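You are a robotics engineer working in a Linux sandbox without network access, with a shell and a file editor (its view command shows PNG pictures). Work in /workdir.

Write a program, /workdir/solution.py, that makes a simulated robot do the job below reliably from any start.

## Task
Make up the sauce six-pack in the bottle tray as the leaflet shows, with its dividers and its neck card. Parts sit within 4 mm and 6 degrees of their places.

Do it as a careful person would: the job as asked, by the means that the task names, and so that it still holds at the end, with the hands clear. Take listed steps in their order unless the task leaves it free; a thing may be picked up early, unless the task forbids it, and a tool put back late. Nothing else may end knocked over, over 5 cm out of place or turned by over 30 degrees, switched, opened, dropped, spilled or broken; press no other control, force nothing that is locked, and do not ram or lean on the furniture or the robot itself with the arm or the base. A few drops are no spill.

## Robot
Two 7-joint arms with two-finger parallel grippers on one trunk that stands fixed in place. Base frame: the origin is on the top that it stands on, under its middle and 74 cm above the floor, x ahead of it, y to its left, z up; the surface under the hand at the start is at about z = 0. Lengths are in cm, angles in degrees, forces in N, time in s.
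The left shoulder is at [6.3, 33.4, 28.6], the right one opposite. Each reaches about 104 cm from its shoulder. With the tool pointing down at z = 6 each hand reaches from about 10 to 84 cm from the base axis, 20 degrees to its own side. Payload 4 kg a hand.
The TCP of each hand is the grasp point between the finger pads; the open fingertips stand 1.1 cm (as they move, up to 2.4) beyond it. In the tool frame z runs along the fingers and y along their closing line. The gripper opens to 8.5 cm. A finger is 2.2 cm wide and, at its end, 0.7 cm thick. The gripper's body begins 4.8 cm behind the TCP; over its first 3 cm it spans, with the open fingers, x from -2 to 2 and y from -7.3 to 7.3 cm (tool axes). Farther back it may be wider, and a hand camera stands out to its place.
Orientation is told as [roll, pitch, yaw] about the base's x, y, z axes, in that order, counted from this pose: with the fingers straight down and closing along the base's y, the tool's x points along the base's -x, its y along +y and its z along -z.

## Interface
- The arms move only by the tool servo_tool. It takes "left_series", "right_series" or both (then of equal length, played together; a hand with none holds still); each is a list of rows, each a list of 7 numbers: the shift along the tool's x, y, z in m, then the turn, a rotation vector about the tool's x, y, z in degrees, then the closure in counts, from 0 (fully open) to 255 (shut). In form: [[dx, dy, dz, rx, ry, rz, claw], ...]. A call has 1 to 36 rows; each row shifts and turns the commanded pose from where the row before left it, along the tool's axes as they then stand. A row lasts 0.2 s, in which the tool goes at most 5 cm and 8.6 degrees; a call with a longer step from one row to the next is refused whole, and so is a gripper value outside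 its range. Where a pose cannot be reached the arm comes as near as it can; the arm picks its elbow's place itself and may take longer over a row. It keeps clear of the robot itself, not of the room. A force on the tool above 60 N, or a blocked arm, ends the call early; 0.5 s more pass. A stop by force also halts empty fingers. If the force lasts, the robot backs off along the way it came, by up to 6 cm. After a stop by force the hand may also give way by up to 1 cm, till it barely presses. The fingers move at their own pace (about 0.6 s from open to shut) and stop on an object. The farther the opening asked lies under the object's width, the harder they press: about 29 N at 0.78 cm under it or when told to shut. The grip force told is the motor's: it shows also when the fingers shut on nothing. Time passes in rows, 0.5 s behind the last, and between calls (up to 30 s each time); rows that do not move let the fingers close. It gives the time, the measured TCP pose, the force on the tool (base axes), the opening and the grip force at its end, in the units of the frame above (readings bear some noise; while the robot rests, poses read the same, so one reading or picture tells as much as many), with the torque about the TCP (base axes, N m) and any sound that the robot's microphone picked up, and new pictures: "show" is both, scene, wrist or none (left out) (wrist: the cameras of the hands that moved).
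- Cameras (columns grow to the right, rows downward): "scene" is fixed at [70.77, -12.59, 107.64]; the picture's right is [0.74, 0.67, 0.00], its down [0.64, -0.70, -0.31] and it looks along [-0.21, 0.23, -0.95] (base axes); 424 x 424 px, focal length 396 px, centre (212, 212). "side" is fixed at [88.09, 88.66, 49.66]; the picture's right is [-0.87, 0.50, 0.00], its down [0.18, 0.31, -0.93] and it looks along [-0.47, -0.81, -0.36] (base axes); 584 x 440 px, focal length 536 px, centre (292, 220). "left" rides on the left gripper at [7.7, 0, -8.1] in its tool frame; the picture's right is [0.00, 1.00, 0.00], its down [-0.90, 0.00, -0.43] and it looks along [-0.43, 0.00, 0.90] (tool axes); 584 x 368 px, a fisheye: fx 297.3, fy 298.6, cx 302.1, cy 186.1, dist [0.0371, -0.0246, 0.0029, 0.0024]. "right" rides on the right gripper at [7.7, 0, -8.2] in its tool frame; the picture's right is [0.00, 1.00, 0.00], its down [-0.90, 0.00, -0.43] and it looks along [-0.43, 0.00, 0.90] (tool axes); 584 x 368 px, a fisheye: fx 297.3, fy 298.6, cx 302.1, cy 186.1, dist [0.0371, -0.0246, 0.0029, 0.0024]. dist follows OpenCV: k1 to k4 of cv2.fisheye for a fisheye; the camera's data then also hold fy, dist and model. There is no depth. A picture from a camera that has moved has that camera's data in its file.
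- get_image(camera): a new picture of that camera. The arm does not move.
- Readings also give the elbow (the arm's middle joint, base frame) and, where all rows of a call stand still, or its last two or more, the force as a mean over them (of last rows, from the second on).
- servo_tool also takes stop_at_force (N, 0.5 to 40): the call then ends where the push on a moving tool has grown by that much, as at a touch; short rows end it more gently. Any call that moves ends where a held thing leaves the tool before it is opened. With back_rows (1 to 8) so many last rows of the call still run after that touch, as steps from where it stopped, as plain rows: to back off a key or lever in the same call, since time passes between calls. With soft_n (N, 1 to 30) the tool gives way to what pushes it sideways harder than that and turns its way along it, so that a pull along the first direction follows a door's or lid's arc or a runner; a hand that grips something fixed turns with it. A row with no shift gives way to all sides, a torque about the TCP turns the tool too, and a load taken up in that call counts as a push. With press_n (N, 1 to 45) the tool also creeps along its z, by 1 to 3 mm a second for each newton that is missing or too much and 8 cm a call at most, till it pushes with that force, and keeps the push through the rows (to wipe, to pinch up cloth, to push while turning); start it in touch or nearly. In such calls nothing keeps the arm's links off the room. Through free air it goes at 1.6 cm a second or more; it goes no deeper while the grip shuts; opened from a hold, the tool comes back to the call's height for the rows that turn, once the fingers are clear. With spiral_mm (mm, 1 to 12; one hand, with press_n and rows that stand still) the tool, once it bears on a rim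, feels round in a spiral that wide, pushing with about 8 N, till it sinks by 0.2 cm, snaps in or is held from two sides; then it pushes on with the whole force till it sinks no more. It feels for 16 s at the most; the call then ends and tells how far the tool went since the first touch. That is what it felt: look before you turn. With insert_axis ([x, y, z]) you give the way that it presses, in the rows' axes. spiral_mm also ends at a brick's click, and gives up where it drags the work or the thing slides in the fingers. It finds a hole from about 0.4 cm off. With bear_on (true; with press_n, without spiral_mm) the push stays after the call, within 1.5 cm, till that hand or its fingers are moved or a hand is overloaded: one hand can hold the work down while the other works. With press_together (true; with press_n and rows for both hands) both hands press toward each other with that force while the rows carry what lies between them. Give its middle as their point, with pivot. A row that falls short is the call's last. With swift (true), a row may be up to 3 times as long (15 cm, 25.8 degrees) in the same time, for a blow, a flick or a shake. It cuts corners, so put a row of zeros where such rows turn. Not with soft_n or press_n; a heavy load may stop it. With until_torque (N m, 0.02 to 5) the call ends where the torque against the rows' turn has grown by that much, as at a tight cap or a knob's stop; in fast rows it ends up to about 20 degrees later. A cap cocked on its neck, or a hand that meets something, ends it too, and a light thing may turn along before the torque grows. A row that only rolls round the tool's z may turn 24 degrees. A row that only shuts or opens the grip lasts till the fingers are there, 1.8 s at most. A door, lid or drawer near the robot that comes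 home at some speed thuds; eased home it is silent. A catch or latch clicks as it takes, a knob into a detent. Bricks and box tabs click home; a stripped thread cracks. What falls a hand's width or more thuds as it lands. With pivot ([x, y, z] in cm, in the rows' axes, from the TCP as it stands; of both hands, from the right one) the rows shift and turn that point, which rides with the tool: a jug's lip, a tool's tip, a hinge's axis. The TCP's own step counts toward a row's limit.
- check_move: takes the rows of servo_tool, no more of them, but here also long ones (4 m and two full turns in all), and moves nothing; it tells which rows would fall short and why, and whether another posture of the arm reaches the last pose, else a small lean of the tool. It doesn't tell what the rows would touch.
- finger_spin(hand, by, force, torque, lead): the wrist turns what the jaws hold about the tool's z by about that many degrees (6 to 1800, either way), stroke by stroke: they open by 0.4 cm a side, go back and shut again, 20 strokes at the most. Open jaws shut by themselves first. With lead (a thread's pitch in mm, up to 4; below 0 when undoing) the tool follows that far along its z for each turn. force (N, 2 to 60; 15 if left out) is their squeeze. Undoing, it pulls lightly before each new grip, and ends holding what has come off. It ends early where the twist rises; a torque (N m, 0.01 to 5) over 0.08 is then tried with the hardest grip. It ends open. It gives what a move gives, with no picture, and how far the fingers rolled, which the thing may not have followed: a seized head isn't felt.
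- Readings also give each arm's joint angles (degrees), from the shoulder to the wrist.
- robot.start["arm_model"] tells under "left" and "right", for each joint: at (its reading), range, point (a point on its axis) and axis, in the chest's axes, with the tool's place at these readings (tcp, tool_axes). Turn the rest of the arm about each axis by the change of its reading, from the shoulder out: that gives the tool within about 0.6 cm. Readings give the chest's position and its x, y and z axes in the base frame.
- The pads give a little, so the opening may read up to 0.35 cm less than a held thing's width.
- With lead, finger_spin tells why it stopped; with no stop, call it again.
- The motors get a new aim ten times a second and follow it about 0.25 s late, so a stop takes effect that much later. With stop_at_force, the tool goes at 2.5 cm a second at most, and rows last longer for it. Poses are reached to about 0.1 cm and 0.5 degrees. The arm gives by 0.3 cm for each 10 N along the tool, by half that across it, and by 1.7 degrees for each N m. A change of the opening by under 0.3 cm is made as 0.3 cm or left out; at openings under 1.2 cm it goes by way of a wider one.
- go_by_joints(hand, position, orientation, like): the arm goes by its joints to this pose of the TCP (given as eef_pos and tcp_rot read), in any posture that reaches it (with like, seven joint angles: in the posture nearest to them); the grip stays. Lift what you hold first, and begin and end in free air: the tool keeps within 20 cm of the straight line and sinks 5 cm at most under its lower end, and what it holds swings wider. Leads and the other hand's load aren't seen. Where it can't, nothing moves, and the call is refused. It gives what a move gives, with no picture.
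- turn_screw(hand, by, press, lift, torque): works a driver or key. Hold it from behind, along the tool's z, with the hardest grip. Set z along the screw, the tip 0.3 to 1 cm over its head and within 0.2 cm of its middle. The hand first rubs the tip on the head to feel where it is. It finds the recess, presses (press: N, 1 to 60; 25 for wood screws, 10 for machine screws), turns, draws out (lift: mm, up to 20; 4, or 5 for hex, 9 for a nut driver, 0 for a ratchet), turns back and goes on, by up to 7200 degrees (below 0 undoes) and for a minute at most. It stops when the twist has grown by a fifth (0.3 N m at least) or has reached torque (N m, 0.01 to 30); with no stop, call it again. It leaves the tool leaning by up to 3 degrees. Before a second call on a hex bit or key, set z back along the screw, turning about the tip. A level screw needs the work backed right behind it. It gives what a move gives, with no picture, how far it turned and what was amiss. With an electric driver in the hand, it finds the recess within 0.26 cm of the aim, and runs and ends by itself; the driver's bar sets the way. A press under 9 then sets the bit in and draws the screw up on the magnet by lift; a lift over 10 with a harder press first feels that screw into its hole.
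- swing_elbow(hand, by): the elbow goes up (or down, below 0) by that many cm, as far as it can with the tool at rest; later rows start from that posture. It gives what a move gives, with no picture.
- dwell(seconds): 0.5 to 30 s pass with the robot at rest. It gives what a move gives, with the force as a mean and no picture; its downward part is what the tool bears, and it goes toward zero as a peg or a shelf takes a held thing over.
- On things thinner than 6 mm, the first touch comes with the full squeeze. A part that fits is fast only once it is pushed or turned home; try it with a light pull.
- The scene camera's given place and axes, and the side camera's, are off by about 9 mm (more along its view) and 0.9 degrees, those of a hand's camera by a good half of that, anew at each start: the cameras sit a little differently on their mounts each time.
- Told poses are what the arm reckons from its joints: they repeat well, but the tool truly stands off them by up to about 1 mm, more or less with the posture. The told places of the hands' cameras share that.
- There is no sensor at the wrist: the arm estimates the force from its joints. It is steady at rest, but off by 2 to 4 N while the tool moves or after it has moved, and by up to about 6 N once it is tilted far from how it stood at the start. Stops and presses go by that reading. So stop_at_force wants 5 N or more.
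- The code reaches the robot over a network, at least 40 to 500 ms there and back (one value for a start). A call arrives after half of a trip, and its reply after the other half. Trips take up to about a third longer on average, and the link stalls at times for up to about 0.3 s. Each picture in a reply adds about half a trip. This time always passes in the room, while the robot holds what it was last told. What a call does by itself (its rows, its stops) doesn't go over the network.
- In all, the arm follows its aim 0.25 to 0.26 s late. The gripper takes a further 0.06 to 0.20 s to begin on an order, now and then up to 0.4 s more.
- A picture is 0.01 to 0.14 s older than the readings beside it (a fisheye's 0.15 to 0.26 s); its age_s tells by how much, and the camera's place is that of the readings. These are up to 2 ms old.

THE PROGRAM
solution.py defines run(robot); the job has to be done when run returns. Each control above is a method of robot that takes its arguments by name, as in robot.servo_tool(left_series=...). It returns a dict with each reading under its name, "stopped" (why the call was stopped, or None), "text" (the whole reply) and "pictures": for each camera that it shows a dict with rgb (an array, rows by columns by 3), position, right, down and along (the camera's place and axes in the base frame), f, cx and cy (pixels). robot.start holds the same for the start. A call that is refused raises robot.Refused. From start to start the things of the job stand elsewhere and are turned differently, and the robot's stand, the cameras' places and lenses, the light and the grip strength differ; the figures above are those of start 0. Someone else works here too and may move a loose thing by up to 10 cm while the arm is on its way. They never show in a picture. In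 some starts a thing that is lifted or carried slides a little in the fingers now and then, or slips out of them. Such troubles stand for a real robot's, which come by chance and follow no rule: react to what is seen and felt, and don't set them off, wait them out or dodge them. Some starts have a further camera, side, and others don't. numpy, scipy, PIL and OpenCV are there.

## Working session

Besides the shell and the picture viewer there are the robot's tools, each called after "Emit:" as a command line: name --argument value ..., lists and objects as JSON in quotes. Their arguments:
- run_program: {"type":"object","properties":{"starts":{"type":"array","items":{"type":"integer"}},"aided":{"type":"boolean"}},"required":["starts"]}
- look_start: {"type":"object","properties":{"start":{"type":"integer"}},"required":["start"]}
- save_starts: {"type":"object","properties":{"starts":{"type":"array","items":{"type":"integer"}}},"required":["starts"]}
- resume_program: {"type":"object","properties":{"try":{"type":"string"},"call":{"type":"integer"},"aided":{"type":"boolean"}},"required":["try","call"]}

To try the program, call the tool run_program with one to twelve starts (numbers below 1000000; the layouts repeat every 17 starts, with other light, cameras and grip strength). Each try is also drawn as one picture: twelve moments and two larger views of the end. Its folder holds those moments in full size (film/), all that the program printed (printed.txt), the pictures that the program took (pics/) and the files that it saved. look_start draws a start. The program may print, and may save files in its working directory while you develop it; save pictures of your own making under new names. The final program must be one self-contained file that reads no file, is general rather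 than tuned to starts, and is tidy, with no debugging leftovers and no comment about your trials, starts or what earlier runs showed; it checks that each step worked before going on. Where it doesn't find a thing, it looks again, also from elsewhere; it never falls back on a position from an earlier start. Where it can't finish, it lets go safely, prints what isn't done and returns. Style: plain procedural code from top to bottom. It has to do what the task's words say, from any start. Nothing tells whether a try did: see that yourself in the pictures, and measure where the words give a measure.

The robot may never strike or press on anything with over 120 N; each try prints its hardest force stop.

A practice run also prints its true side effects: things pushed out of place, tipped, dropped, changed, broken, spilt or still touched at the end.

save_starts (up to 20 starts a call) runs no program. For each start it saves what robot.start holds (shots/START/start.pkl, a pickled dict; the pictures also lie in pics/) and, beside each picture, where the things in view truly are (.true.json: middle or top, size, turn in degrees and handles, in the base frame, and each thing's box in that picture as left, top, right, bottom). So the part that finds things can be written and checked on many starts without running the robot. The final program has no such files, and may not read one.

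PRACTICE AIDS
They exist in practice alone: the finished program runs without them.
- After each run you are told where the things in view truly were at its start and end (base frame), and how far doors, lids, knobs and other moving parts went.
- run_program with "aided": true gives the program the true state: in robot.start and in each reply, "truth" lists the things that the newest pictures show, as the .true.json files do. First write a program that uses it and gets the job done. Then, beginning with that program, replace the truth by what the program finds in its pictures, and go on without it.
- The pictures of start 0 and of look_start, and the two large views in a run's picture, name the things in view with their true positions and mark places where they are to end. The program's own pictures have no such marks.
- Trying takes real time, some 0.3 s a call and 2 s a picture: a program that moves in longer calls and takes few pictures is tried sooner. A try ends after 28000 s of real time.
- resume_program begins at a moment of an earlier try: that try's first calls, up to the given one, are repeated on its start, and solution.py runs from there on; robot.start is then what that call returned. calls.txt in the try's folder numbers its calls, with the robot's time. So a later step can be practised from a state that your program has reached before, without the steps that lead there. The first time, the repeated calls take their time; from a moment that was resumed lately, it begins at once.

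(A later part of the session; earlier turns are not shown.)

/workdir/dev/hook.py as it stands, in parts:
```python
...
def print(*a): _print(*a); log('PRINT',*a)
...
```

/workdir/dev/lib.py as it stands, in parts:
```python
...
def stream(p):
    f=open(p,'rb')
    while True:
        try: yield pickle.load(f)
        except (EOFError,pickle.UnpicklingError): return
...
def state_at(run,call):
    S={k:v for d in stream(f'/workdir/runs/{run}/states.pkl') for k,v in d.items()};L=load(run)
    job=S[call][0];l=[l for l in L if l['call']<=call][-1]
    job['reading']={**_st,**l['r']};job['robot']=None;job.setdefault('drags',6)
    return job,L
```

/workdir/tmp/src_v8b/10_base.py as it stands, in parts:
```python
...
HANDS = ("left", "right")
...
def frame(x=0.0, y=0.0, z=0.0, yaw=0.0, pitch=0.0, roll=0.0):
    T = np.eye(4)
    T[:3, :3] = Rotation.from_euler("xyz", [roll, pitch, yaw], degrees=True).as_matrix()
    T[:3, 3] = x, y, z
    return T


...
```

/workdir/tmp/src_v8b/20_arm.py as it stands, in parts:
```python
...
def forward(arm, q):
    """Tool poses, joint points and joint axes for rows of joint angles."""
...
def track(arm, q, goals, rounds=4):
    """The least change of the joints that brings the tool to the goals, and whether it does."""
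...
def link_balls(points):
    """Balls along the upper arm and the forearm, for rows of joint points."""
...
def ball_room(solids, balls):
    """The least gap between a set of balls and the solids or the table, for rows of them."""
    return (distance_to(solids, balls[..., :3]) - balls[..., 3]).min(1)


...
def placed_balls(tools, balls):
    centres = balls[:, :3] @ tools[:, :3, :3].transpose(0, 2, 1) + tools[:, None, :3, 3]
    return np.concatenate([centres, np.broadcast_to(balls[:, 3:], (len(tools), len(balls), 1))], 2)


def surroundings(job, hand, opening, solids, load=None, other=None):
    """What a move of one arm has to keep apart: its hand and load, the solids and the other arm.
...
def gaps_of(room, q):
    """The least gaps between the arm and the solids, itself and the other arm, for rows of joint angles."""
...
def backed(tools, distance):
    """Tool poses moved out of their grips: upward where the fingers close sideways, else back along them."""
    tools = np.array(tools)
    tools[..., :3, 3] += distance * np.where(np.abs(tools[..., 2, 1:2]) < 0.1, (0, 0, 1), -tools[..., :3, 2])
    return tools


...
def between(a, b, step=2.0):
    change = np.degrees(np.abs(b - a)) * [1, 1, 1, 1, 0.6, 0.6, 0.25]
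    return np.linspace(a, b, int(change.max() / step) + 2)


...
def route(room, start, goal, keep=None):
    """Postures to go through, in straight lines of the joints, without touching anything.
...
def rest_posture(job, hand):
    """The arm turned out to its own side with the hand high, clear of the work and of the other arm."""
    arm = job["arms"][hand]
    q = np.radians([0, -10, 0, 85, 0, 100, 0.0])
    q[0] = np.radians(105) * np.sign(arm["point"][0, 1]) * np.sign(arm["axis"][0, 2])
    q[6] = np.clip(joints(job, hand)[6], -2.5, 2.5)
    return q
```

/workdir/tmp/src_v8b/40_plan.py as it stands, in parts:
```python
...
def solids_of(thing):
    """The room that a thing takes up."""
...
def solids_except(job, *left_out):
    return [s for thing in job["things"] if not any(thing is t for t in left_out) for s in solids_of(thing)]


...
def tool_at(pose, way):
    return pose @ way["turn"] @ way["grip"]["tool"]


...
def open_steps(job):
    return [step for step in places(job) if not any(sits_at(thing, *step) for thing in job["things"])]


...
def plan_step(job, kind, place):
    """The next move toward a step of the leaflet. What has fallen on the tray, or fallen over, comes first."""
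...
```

View /workdir/tmp/m.png

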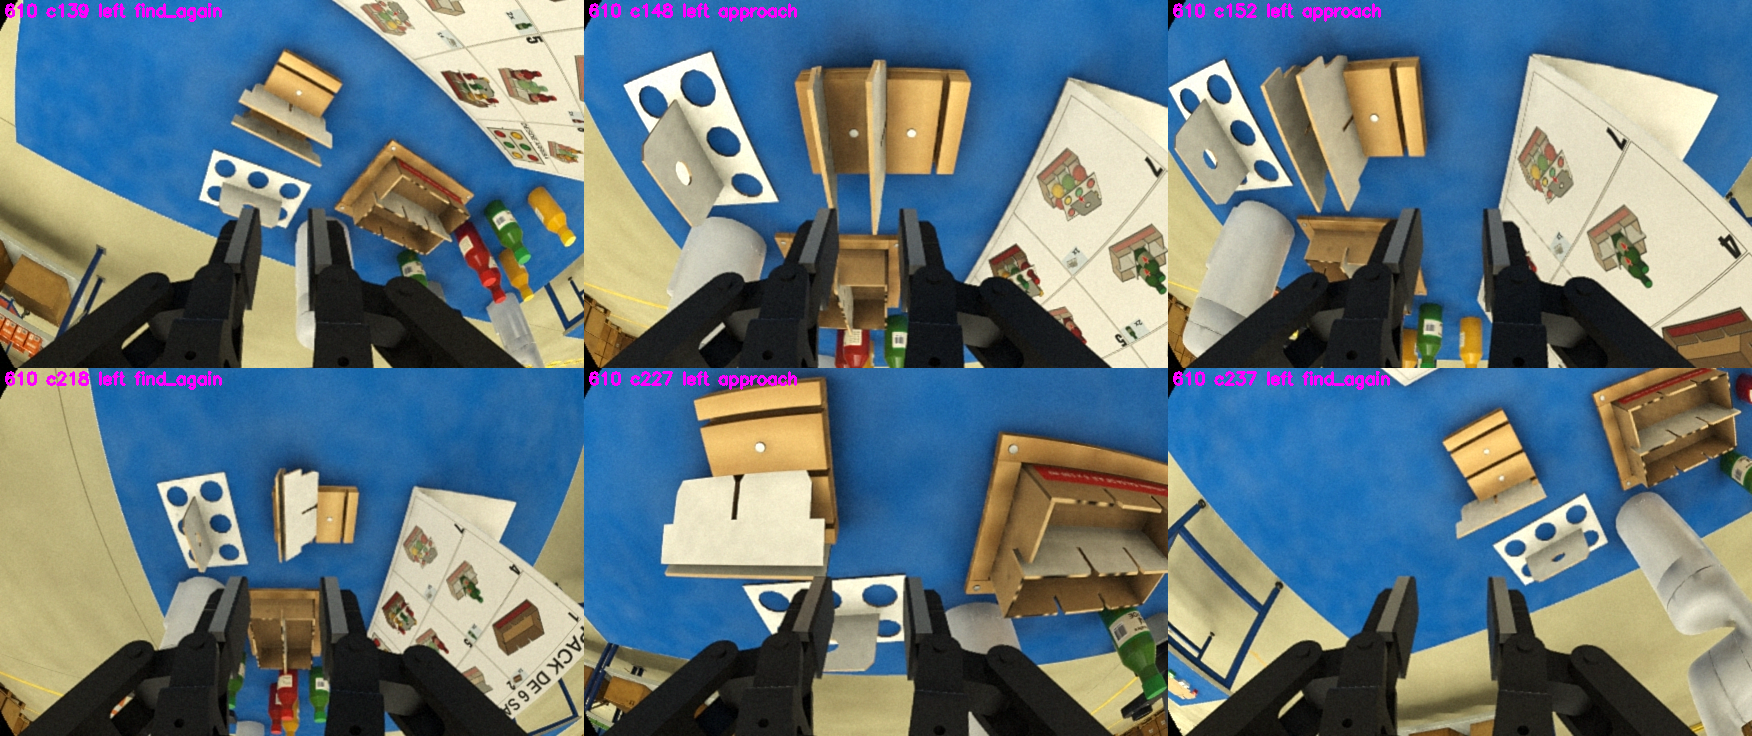

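```bash
cd /workdir && export OMP_NUM_THREADS=1 && cat > tmp/q5.py <<'E'
exec(open('dev/sim.py').read())
job,L=state_at('028_start600',71);plan=plan_step(job,*open_steps(job)[0]);on=plan['onward']
S={k:v for d in stream('runs/028_start600/states.pkl') for k,v in d.items()};j=S[91][0];print({h:j['aim'][h][:3] for h in HANDS})
part=plan['part'];part['pose']=plan['place'];A=job['arms']
G=tool_at(plan['place'],plan['put']);Tk=tool_at(plan['place'],on['take']);print(G[:3],Tk[:3],sep='\n')
q=plan['put']['q'][None];print(np.degrees(q))
for s in np.linspace(0,7.5,5): q,ok=track(A['left'],q,(G@frame(z=-s))[None])
r=on['take']['q'][None]
for s in np.linspace(7.5,0,5): r,_=track(A['right'],r,backed(Tk,s)[None])
job['reading']['left_joint angles']=np.degrees(q[0]);job['reading']['right_joint angles']=np.degrees(r[0]);job['reading']['left_opening']=2
room=surroundings(job,'left',2,solids_except(job));rest=rest_posture(job,'left');print(np.degrees(q),ok,np.degrees(r),gaps_of(room,np.array([q[0],rest])))
w=route(room,q[0],rest);print(w)
line=between(q[0],rest)[::4];print(gaps_of(room,line).T)
for t in job['things']:
    T,P,_=forward(A['left'],q);g=ball_room(solids_of(t),np.concatenate([placed_balls(T,room['balls']),link_balls(P)],1))
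    if g<5: print(t['kind'],g)
E
python tmp/q5.py
```

```text
{'left': array([[ -0.82,   0.  ,   0.58,  39.47],
       [  0.41,   0.71,   0.58, -19.63],
       [ -0.41,   0.71,  -0.58,  17.64]]), 'right': array([[  1.  ,  -0.  ,  -0.  ,  50.  ],
       [  0.  ,  -0.71,   0.71, -18.96],
       [ -0.  ,  -0.71,  -0.71,  16.96]])}
[[ -0.82   0.     0.57  42.2 ]
 [  0.41   0.71   0.58 -16.94]
 [ -0.41   0.71  -0.58  14.94]]
[[  1.    -0.    -0.    50.  ]
 [  0.    -0.71   0.71 -18.96]
 [ -0.    -0.71  -0.71  16.96]]
[[ 74.71  72.16   0.02  33.64  46.55 103.55 119.18]]
[[ 79.09  82.78   2.4    1.11  49.24 120.97 134.04]] [False] [[-10.24  35.43  -0.04 104.41 -51.57  62.64  44.39]] [[ 2.57 27.77 -4.4 ]
 [13.65 16.29 50.9 ]]
[array([0.73, 0.87, 0.01, 0.13, 0.69, 1.94, 2.74]), array([-1.83, -0.17,  0.  ,  1.48,  0.  ,  1.75,  2.34])]
[[ 2.57  2.33  5.27  7.92  8.29  5.15  3.87  6.71  8.68  9.91 10.64 10.84 10.95 11.86 12.25 12.62 12.99 13.33 13.59 13.78 13.88 13.9  13.84 13.7 ]
 [27.77 27.65 27.49 27.27 27.01 26.7  26.34 25.94 25.5  25.03 24.51 23.97 23.4  22.8  22.18 21.54 20.89 20.23 19.57 18.91 18.26 17.63 17.02 16.43]
 [-4.4   0.15 -2.87  2.55  7.62 15.04 23.09 31.13 38.91 46.33 52.46 52.45 52.44 52.41 52.38 52.34 52.29 52.23 52.16 52.1  52.03 51.95 51.68 51.05]]
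long [2.57]
```

```bash
cd /workdir && wc -l src/*.py && cat build.sh
```

```text
  115 src/10_base.py
   54 src/15_shapes.py
  388 src/20_arm.py
  416 src/30_vision.py
  509 src/40_plan.py
  287 src/45_find.py
  310 src/50_job.py
 2079 total
#!/bin/bash
# ./build.sh [dev files...]
cd /workdir && cat src/*.py "$@" > solution.py && python -c "import ast;ast.parse(open('solution.py').read())" && wc -l solution.py
```

```bash
cd /workdir && cat src/10_base.py src/15_shapes.py
```

```text
"""Make up the sauce six-pack: dividers, bottles and neck card, in the leaflet's order.

Lengths are in cm. A pose is a 4 x 4 matrix in the base frame. The frame of a part has its
origin in the middle of its foot, x along its length and z up.
"""
import functools
import itertools
import time
import warnings

import cv2
import numpy as np
from numpy.lib.stride_tricks import sliding_window_view
from scipy.ndimage import uniform_filter
from scipy.spatial import ConvexHull
from scipy.spatial.transform import Rotation

warnings.filterwarnings("ignore", "Gimbal lock")

# ---------------------------------------------------------------- the parts

PITCH = 5.3
PLY = 0.3
TRAY = (8.1, 5.45, 5.2)
TRAY_FRAME = (10.1, 7.45, 0.6)
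TRAY_FLOOR = 0.3
RACK = (4.0, 5.6, 2.0)
RACK_GROOVES = (-4, 0, 4)
RACK_FLOOR = 0.6
DIVIDER_HEIGHT = 5.8
DIVIDER_HALF = {"long": 8.6, "short": 5.95}
BOTTLE_HEIGHT = 12.9
BOTTLE_RADIUS = 2.3
BOTTLE_SHOULDER = 7.4
CAP_RADIUS = 1.3
NECK_CARD = (7.8, 5.15, 6.4)
NECK_CARD_SEAT = 9.3
COLOURS = ("green", "red", "yellow")
NAMES = {"tray": "tray", "rack": "divider rack", "leaflet": "leaflet", "long": "long divider", "short": "short divider",
         "card": "neck card", **{colour: colour + " bottle" for colour in COLOURS}}

# The leaflet's steps: the part, and its place in the tray (x, y, z, yaw).
STEPS = [
    ("long", (0, 0, TRAY_FLOOR, 0)),
    ("short", (-PITCH / 2, 0, TRAY_FLOOR, 90)),
    ("short", (PITCH / 2, 0, TRAY_FLOOR, 90)),
    ("green", (0, PITCH / 2, TRAY_FLOOR, 0)),
    ("green", (0, -PITCH / 2, TRAY_FLOOR, 0)),
    ("red", (PITCH, PITCH / 2, TRAY_FLOOR, 0)),
    ("red", (-PITCH, -PITCH / 2, TRAY_FLOOR, 0)),
    ("yellow", (-PITCH, PITCH / 2, TRAY_FLOOR, 0)),
    ("yellow", (PITCH, -PITCH / 2, TRAY_FLOOR, 0)),
    ("card", (0, 0, NECK_CARD_SEAT, 0)),
]

HANDS = ("left", "right")
OPEN = 8.5
PICTURE_AGE = 0.3


class Trouble(Exception):
    """A step that did not work."""


# ---------------------------------------------------------------- poses

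def frame(x=0.0, y=0.0, z=0.0, yaw=0.0, pitch=0.0, roll=0.0):
    T = np.eye(4)
    T[:3, :3] = Rotation.from_euler("xyz", [roll, pitch, yaw], degrees=True).as_matrix()
    T[:3, 3] = x, y, z
    return T


DOWN = frame(pitch=180)
inv = np.linalg.inv


def nudge(v):
    """The pose of a shift v[:3] and a rotation vector v[3:] in degrees."""
    T = np.eye(4)
    T[:3, :3] = cv2.Rodrigues(np.radians(np.asarray(v[3:6], float)))[0]
    T[:3, 3] = v[:3]
    return T


def twist(T):
    """The inverse of nudge."""
    return np.r_[T[:3, 3], Rotation.from_matrix(T[:3, :3]).as_rotvec(degrees=True)]


def carry(T, points):
    return np.asarray(points, float) @ T[:3, :3].T + T[:3, 3]


def raised(T, height):
    T = np.array(T)
    T[..., 2, 3] += height
    return T


def yaw_of(T):
    return np.degrees(np.arctan2(T[1, 0], T[0, 0]))


def lean_of(T):
    return np.degrees(np.arccos(np.clip(T[..., 2, 2], -1, 1)))


def norm(v):
    return np.sqrt(np.sum(np.square(v), axis=-1))


def upright(T, z):
    """The same pose, standing straight at a height."""
    return frame(T[0, 3], T[1, 3], z, yaw_of(T))


# ---------------------------------------------------------------- shapes

def slab(*sections):
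    """The corners of a convex piece, from its level sections (half length, half width, height)."""
    return np.array([(a * x, b * y, z) for x, y, z in sections for a in (-1, 1) for b in (-1, 1)], float)


def lathe(*sections):
    """Points on a convex round piece, from its sections (radius, height)."""
    return np.array([(r * np.cos(a), r * np.sin(a), z) for r, z in sections for a in np.radians(range(0, 360, 15))])


def block(x, y, z):
    return slab((x, y, 0), (x, y, z))


def divider_shape(half):
    body = half - 0.9
    return [slab((body - 0.4, 0.15, 0), (body, 0.15, 0.8), (body, 0.15, 3.2)),
            slab((half, 0.15, 3.1), (half, 0.15, DIVIDER_HEIGHT))]


# Each kind of thing as a camera sees it: a union of convex pieces, less its holes.
BOTTLE = [lathe((2.15, 0), (2.23, 0.4), (2.23, 7.7), (1.85, 8.4), (1.06, 9.7)), lathe((1.06, 9), (1.06, 11.5)),
          lathe((1.25, 11.25), (1.25, BOTTLE_HEIGHT))]
LEAFLET_BOARD = frame(0, -9.63, 0, roll=-29.7)
SHAPES = {"tray": [block(*TRAY_FRAME), block(*TRAY)],
          "rack": [block(*RACK)],
          "leaflet": [carry(LEAFLET_BOARD, block(21.2, 0.15, 30.6)), block(21.2, 9.63, 0.2)],
          "card": [block(*NECK_CARD[:2], 0.3), slab((5, 0.15, 0.3), (4.5, 0.15, 5.6), (3.7, 0.15, NECK_CARD[2]))],
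          **{kind: divider_shape(half) for kind, half in DIVIDER_HALF.items()},
          **{colour: BOTTLE for colour in COLOURS}}
HOLES = {"card": [lathe((1.55, 0.15)) + (x, y, 0) for x in (-PITCH, 0, PITCH) for y in (-PITCH / 2, PITCH / 2)]}
HOLE_CENTRES = np.array([hole.mean(0) for hole in HOLES["card"]])
TRAY_WALLS = ([block(TRAY[0], 0.15, TRAY[2]) + (0, s * (TRAY[1] - 0.15), 0) for s in (-1, 1)]
              + [block(0.15, *TRAY[1:]) + (s * (TRAY[0] - 0.15), 0, 0) for s in (-1, 1)])


@functools.lru_cache(None)
def faces_of(kind):
    """The convex pieces of a thing, each with the planes of its faces."""
    pieces = [SHAPES[kind][0], *TRAY_WALLS] if kind == "tray" else SHAPES[kind]
    return [(piece, np.unique(ConvexHull(piece).equations.round(4), axis=0)) for piece in pieces]


def middle_of(kind):
    corners = np.concatenate(SHAPES[kind])
    return (corners.min(0) + corners.max(0)) / 2


def centre_of(thing):
    return carry(thing["pose"], middle_of(thing["kind"]))
```

```bash
cd /workdir && cat src/20_arm.py
```

```text
# ---------------------------------------------------------------- kinematics

def arm_model(start, hand):
    """Joint axes and tool pose of an arm that stands straight up."""
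    told = start["arm_model"][hand]
    chest = np.eye(4)
    chest[:3, :3] = np.array(start["chest axes"]).T
    chest[:3, 3] = start["chest position"]
    tool = np.eye(4)
    tool[:3, :3] = Rotation.from_matrix(np.array(told["tool_axes"]).T).as_matrix()
    tool[:3, 3] = told["tcp"]
    axes = np.array(told["axis"]) @ chest[:3, :3].T
    arm = {"point": carry(chest, told["point"]), "axis": axes / norm(axes)[:, None], "tool": chest @ tool}
    tools, points, axes = forward(arm, -np.radians(told["at"])[None])
    return {"point": points[0], "axis": axes[0], "tool": tools[0], "range": np.radians(told["range"])}


def turns(axis, angles):
    K = np.cross(np.eye(3), axis)
    return np.eye(3) + np.sin(angles)[:, None, None] * K + (1 - np.cos(angles))[:, None, None] * (K @ K)


def forward(arm, q):
    """Tool poses, joint points and joint axes for rows of joint angles."""
    T = np.tile(np.eye(4), (len(q), 1, 1))
    step = T.copy()
    points, axes = [], []
    for point, axis, angles in zip(arm["point"], arm["axis"], q.T):
        points.append(T[:, :3, :3] @ point + T[:, :3, 3])
        axes.append(T[:, :3, :3] @ axis)
        step[:, :3, :3] = turns(axis, angles)
        step[:, :3, 3] = point - step[:, :3, :3] @ point
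        T = T @ step
    return T @ arm["tool"], np.stack(points, 1), np.stack(axes, 1)


def track(arm, q, goals, rounds=4):
    """The least change of the joints that brings the tool to the goals, and whether it does."""
    for _ in range(rounds + 1):
        T, points, axes = forward(arm, q)
        turn = 0.5 * np.cross(T[:, :3, :3], goals[:, :3, :3], axis=1).sum(2)
        miss = np.c_[(goals[:, :3, 3] - T[:, :3, 3]) / 30, turn]
        J = np.concatenate([np.cross(axes, T[:, None, :3, 3] - points) / 30, axes], 2)
        change = J @ np.linalg.solve(J.transpose(0, 2, 1) @ J + 1e-4 * np.eye(6), miss[..., None])
        q = q + np.clip(change[..., 0], -0.4, 0.4)
    return q, norm(miss) < 2e-3


def postures(arm, goals, swivels=(0, -30, 30, -60, 60)):
    """Elbow-up postures for tool poses: the joint angles and the index of each one's goal."""
    index, swivel, flip = (np.array(v) for v in zip(*itertools.product(range(len(goals)), swivels, (1, -1))))
    goals = np.asarray(goals)[index]
    height = arm["point"][:, 2]
    upper, fore, hand = height[3] - height[1], height[5] - height[3], arm["tool"][2, 3] - height[5]
    wrist = goals[:, :3, 3] - hand * goals[:, :3, 2] - [*arm["point"][0, :2], height[1]]
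    a = np.zeros((len(index), 7))
    a[:, 2] = np.radians(swivel)
    a[:, 3] = np.arccos(np.clip((norm(wrist) ** 2 - upper ** 2 - fore ** 2) / (2 * upper * fore), -1, 0.99))
    out, up = fore * np.sin(a[:, 3]), upper + fore * np.cos(a[:, 3])
    ahead, aside = out * np.cos(a[:, 2]), out * np.sin(a[:, 2])
    a[:, 1] = np.arccos(np.clip(wrist[:, 2] / np.hypot(ahead, up), -1, 1)) - np.arctan2(ahead, up)
    a[:, 0] = np.arctan2(wrist[:, 1], wrist[:, 0]) - np.arctan2(aside, ahead * np.cos(a[:, 1]) + up * np.sin(a[:, 1]))
    signs = np.sign(arm["axis"].sum(1))
    M = (forward(arm, a * signs)[0][:, :3, :3] @ arm["tool"][:3, :3].T).transpose(0, 2, 1)
    M = M @ goals[:, :3, :3] @ arm["tool"][:3, :3].T
    a[:, 4] = np.arctan2(flip * M[:, 1, 2], flip * M[:, 0, 2])
    a[:, 5] = flip * np.arccos(np.clip(M[:, 2, 2], -1, 1))
    a[:, 6] = np.arctan2(flip * M[:, 2, 1], -flip * M[:, 2, 0])
    q, reached = track(arm, a * signs, goals)
    q = (q + np.pi) % (2 * np.pi) - np.pi
    good = reached & (joint_room(arm, q).min(1) > np.radians(2)) & (np.abs(q[:, 4]) < np.radians(125))
    return q[good], index[good]


def joint_room(arm, q):
    return np.minimum(q - arm["range"][:, 0], arm["range"][:, 1] - q)


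# ---------------------------------------------------------------- clearance

def finger_reach(opening):
    """How far the fingertips stand beyond the TCP."""
    return 2.3 - 1.2 * (opening / OPEN) ** 2.5


def hand_balls(opening):
    """Balls (x, y, z, radius) that fill the hand, in the tool frame."""
    tip, half = finger_reach(opening), opening / 2
    balls = [(0, 0, -11.5, 4.1), (0, 0, -16, 4.1), (0, 0, -21, 4.2), (0, 0, -26, 4.5), (0, 0, -31, 5.4),
             (5.3, 0, -11, 2.0), (-4.2, 0, -10, 2.4)]
    for s in (-1, 1):
        balls += [(0, 2 * s, -7.2, 2.6), (7.9, s, -9.8, 2.2), (6, 2.6 * s, -15.2, 2.7),
                  (0, s * (half + 1.7), tip - 5.1, 1.65), (0, s * (4.8 + 0.1 * opening), -6.2 - 0.2 * opening, 1.7),
                  (0, s * (3.3 + 0.3 * opening), -4.5 - 0.15 * opening, 1.6)]
        for x in (-0.55, 0.55):
            balls += [(x, s * (half + 0.35), tip - 0.5, 0.55), (x, s * (half + 0.65), tip - 1.5, 0.65),
                      (x, s * (half + 0.65), tip - 2.9, 0.7)]
    return np.array(balls)


def link_balls(points):
    """Balls along the upper arm and the forearm, for rows of joint points."""
    balls = [np.c_[points[:, a] + share * (points[:, b] - points[:, a]), np.full(len(points), radius)]
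             for a, b, share, radius in [(1, 3, 0, 6.8), (1, 3, 0.2, 6.8), (1, 3, 0.4, 5.5), (1, 3, 0.6, 5.0),
                                         (1, 3, 0.8, 6.3), (1, 3, 1, 6.8), (3, 5, 0.25, 6.0), (3, 5, 0.5, 4.5),
                                         (3, 5, 0.75, 4.5)]]
    return np.stack(balls, 1)


def solid(T, x, y, z, radius=0.0):
    """A box over the ranges x, y and z of the frame T, grown sideways by a radius."""
    low, high = np.array([x, y, z], float).T
    return inv(T @ frame(*(low + high) / 2))[:3], (high - low) / 2, radius


def fixed_solids(arms):
    """The camera mast and the two arm bases."""
    solids = [solid(frame(), (0, 0), (0, 0), (0, 9), 5.6), solid(frame(), (-9, 4), (0, 0), (8, 12.5), 4.0),
              solid(frame(-0.5, 0, 11, pitch=-12.5), (0, 0), (0, 0), (0, 63), 3.5),
              solid(frame(-13, 0, 80), (-3, 3), (-7, 7), (-9, 9), 5.0)]
    for arm in arms.values():
        solids.append(solid(frame(*arm["point"][0, :2]), (-2, 0), (0, 0), (0, 26), 5.2))
    return solids


def distance_to(solids, points, table=True):
    """The distance from each point to the nearest solid, or to the table."""
    nearest = points[..., 2] + (0 if table else np.inf)
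    for into, half, radius in solids:
        d = np.abs(points @ into[:, :3].T + into[:, 3]) - half
        side = np.hypot(np.maximum(d[..., 0], 0), np.maximum(d[..., 1], 0)) - radius
        side += np.minimum(np.maximum(d[..., 0], d[..., 1]), 0)
        gap = np.hypot(np.maximum(side, 0), np.maximum(d[..., 2], 0)) + np.minimum(np.maximum(side, d[..., 2]), 0)
        nearest = np.minimum(nearest, gap)
    return nearest


def ball_room(solids, balls):
    """The least gap between a set of balls and the solids or the table, for rows of them."""
    return (distance_to(solids, balls[..., :3]) - balls[..., 3]).min(1)


def ball_gap(a, b):
    """The least gap between two sets of balls, for rows of them."""
    squares = norm(a[..., :, None, :3]) ** 2 + norm(b[..., None, :, :3]) ** 2
    apart = np.sqrt(np.abs(squares - 2 * a[..., :3] @ np.swapaxes(b[..., :3], -1, -2)))
    return (apart - a[..., :, None, 3] - b[..., None, :, 3]).min((1, 2))


def placed_balls(tools, balls):
    centres = balls[:, :3] @ tools[:, :3, :3].transpose(0, 2, 1) + tools[:, None, :3, 3]
    return np.concatenate([centres, np.broadcast_to(balls[:, 3:], (len(tools), len(balls), 1))], 2)


def surroundings(job, hand, opening, solids, load=None, other=None):
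    """What a move of one arm has to keep apart: its hand and load, the solids and the other arm.

    other is the posture of the other arm, if that is not its present one.
    """
    q = joints(job, other_hand(hand)) if other is None else other
    tool, points, _ = forward(job["arms"][other_hand(hand)], q[None])
    balls = hand_balls(opening)
    if load is not None:
        balls = np.r_[balls, np.c_[load, np.full(len(load), 0.2)]]
    return {"arm": job["arms"][hand], "balls": balls, "solids": solids + job["fixed"],
            "other": np.r_[link_balls(points)[0], placed_balls(tool, hand_balls(OPEN))[0]]}


def gaps_of(room, q):
    """The least gaps between the arm and the solids, itself and the other arm, for rows of joint angles."""
    if len(q) > 300:
        return np.concatenate([gaps_of(room, half) for half in np.array_split(q, 2)])
    tools, points, _ = forward(room["arm"], q)
    hand, links = placed_balls(tools, room["balls"]), link_balls(points)
    return np.c_[ball_room(room["solids"], np.concatenate([hand, links[:, 2:]], 1)),
                 ball_gap(hand, links[:, :4]) - 0.5,
                 ball_gap(np.concatenate([hand, links], 1), room["other"]) - 1.0]


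def clearance(room, q):
    return gaps_of(room, q).min(1)


def other_hand(hand):
    return HANDS[1 - HANDS.index(hand)]


# ---------------------------------------------------------------- planning

def strain(arm, q):
    """How awkward postures are: near joint limits, with a straight wrist or with the elbow swung out."""
    near_limit = np.maximum(1 - joint_room(arm, q) / np.radians([25, 15, 25, 10, 25, 10, 20]), 0)
    straight = np.maximum(1 - np.abs(q[:, [5, 3]]) / np.radians([20, 35]), 0)
    return 3 * (near_limit ** 2).sum(1) + 2 * (straight ** 2).sum(1) + 0.7 * q[:, 2] ** 2 + 0.15 * q[:, 4] ** 2


def backed(tools, distance):
    """Tool poses moved out of their grips: upward where the fingers close sideways, else back along them."""
    tools = np.array(tools)
    tools[..., :3, 3] += distance * np.where(np.abs(tools[..., 2, 1:2]) < 0.1, (0, 0, 1), -tools[..., :3, 2])
    return tools


def strokes(room, goals, height, least=0.1):
    """Postures from which the tool can go in a straight line of some length into one of the goals.

    Returns the joint angles at the top of each stroke, the index of its goal and its cost.
    """
    arm, goals = room["arm"], np.asarray(goals)
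    free = np.flatnonzero(ball_room(room["solids"], placed_balls(goals, room["balls"])) > least)
    if not len(free):
        return np.zeros((0, 7)), free, np.zeros(0)
    q, index = postures(arm, goals[free])
    index = free[index]
    cost = np.zeros(len(q))
    steps = int(np.ceil(height / 3))
    for step in range(steps + 1):
        if not len(q):
            break
        before = q
        q, good = track(arm, q, backed(goals[index], height * step / max(steps, 1)), 2)
        gap = clearance(room, q)
        swing = np.abs(q - before).max(1)
        good &= (gap > least) & (joint_room(arm, q).min(1) > np.radians(2)) & (swing < np.radians(20))
        cost = np.maximum(cost, strain(arm, q) + 8 * swing ** 2 + 2 * np.maximum(1 - gap / 2.5, 0) ** 2)
        q, index, cost = q[good], index[good], cost[good]
    return q, index, cost


def travel(a, b):
    """A measure of the time between postures."""
    return np.abs(a - b).max(-1) + 0.2 * norm((a - b)[..., :6])


def between(a, b, step=2.0):
    change = np.degrees(np.abs(b - a)) * [1, 1, 1, 1, 0.6, 0.6, 0.25]
    return np.linspace(a, b, int(change.max() / step) + 2)


def postures_near(room, start, goal, spread, random):
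    """Free postures above and beside the straight line between two, the handiest first."""
    arm, count = room["arm"], 150
    q = start + random.choice([0, 0, 0.25, 0.5, 0.75, 1, 1], (count, 1)) * (goal - start)
    tools = forward(arm, q)[0]
    tools[:, :3, 3] += spread * np.c_[random.normal(0, 8, (count, 2)), random.uniform(0, 20, count)]
    q = np.clip(track(arm, q, tools, 6)[0], arm["range"][:, 0] + 0.1, arm["range"][:, 1] - 0.1)
    q = q[clearance(room, q) > 1.5]
    return list(q[np.argsort(travel(start, q) + travel(q, goal) + forward(arm, q)[0][:, 2, 3] / 40)][:60])


def route(room, start, goal, keep=None):
    """Postures to go through, in straight lines of the joints, without touching anything.

    keep is a direction in the tool frame that has to stay roughly upright on the way.
    """
    arm = room["arm"]
    ends = np.array([start, goal])
    end_gaps = gaps_of(room, ends)
    end_tools = forward(arm, ends)[0]

    def passable(a, b):
        q = between(a, b)
        tools = forward(arm, q)[0]
        if keep is not None and (tools[:, 2, :3] @ keep).min() < np.cos(np.radians(30)):
            return False
        away = norm(tools[:, None, :3, 3] - end_tools[:, :3, 3])
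        needed = np.minimum((end_gaps - 0.3 + 0.1 * away[..., None]).min(1), 1.5)
        return bool(np.all(gaps_of(room, q) > needed))

    def reach(ways, via, branching):
        """Add a way to a posture: straight from the end where the ways begin, or branching off the nearest ones."""
        if not any(way[-1] is via for way in ways):
            stems = sorted(ways[1:], key=lambda way: travel(way[-1], via))[:2] if branching else ways[:1]
            ways += itertools.islice((way + [via] for way in stems if passable(way[-1], via)), 1)
        return next((way for way in ways if way[-1] is via), None)

    if passable(start, goal):
        return [goal]
    random = np.random.default_rng(0)
    from_start, from_goal = [[start]], [[goal]]
    for spread in (0.3, 0.6, 1.0, 1.5, 2.0, 2.5):
        for branching, via in itertools.product((False, True), postures_near(room, start, goal, spread, random)):
            first, last = reach(from_start, via, branching), reach(from_goal, via, branching)
            if first and last:
                return first[1:] + last[-2::-1]
    return None


# ---------------------------------------------------------------- moving

def joints(job, hand):
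    return np.radians(job["reading"][hand + "_joint angles"])


def tool_pose(job, hand):
    roll, pitch, yaw = job["reading"][hand + "_tcp_rot"]
    return frame(*job["reading"][hand + "_eef_pos"], yaw, pitch, roll) @ DOWN


def opening_of(job, hand):
    return job["reading"][hand + "_opening"]


def rows_to(job, hand, goal, step):
    """Rows of servo_tool from the commanded pose straight to the goal."""
    T = job["aim"][hand]
    shift = goal[:3, 3] - T[:3, 3]
    turn = twist(inv(T) @ goal)[3:]
    count = int(max(norm(shift) / step, norm(turn) / (2 * step))) + 1
    rows = []
    for _ in range(count):
        move = np.r_[T[:3, :3].T @ shift, turn] / count
        rows.append([*(move[:3] / 100).tolist(), *move[3:].tolist(), job["claw"][hand]])
        T = T @ nudge(move)
    return rows


def slide_to(job, hand, goal, step=3.0, **options):
    """Move the tool in a straight line. Returns why it stopped early, or None."""
    rows = rows_to(job, hand, goal, step)
    for first in range(0, len(rows), 36):
        job["reading"] = job["robot"].servo_tool(**{hand + "_series": rows[first:first + 36]}, show="none", **options)
        stopped = job["reading"]["stopped"]
        if stopped:
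            break
    now = tool_pose(job, hand)
    miss = twist(inv(goal) @ now)
    if not stopped and (norm(miss[:3]) > 0.6 or norm(miss[3:]) > 2.5):
        stopped = "fell short"
    job["aim"][hand] = now if stopped else goal
    return stopped


def set_grip(job, hand, opening):
    job["claw"][hand] = int(round(255 * (1 - opening / OPEN)))
    job["reading"] = job["robot"].servo_tool(**{hand + "_series": [[0] * 6 + [job["claw"][hand]]]}, show="none")
    return opening_of(job, hand)


def pieces(arm, a, b):
    """Cut a line of the joints so that the tool stays close to a straight line on each piece."""
    places = forward(arm, np.linspace(a, b, 15))[0][:, :3, 3]
    bow = norm(places - np.linspace(places[0], places[-1], 15)).max()
    if bow < 14 and places[:, 2].min() > min(places[0, 2], places[-1, 2]) - 3:
        return [b]
    return pieces(arm, a, (a + b) / 2) + pieces(arm, (a + b) / 2, b)


def swing_to(job, hand, q):
    """One move by the joints. Returns why it did not arrive, or None."""
    goal = forward(job["arms"][hand], q[None])[0][0]
    angles = Rotation.from_matrix((goal @ DOWN)[:3, :3]).as_euler("xyz", degrees=True)
    try:
        job["reading"] = job["robot"].go_by_joints(hand=hand, position=goal[:3, 3].tolist(),
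                                                   orientation=angles.tolist(), like=np.degrees(q).tolist())
    except job["robot"].Refused:
        return "refused"
    stopped = job["reading"]["stopped"]
    job["aim"][hand] = tool_pose(job, hand) if stopped else goal
    if not stopped and np.abs(joints(job, hand) - q).max() > np.radians(25):
        return "another posture"
    return stopped


def follow(job, hand, way):
    """Go through the postures of a route, halving a move that is refused. Returns why it did not arrive, or None."""
    for via in way:
        ahead = pieces(job["arms"][hand], joints(job, hand), via)
        while ahead:
            stopped = swing_to(job, hand, ahead[0])
            if stopped == "refused" and np.abs(ahead[0] - joints(job, hand)).max() > np.radians(10):
                ahead.insert(0, (joints(job, hand) + ahead[0]) / 2)
            elif stopped:
                return stopped
            else:
                del ahead[0]
    return None


def rest_posture(job, hand):
    """The arm turned out to its own side with the hand high, clear of the work and of the other arm."""
    arm = job["arms"][hand]
    q = np.radians([0, -10, 0, 85, 0, 100, 0.0])
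    q[0] = np.radians(105) * np.sign(arm["point"][0, 1]) * np.sign(arm["axis"][0, 2])
    q[6] = np.clip(joints(job, hand)[6], -2.5, 2.5)
    return q
```

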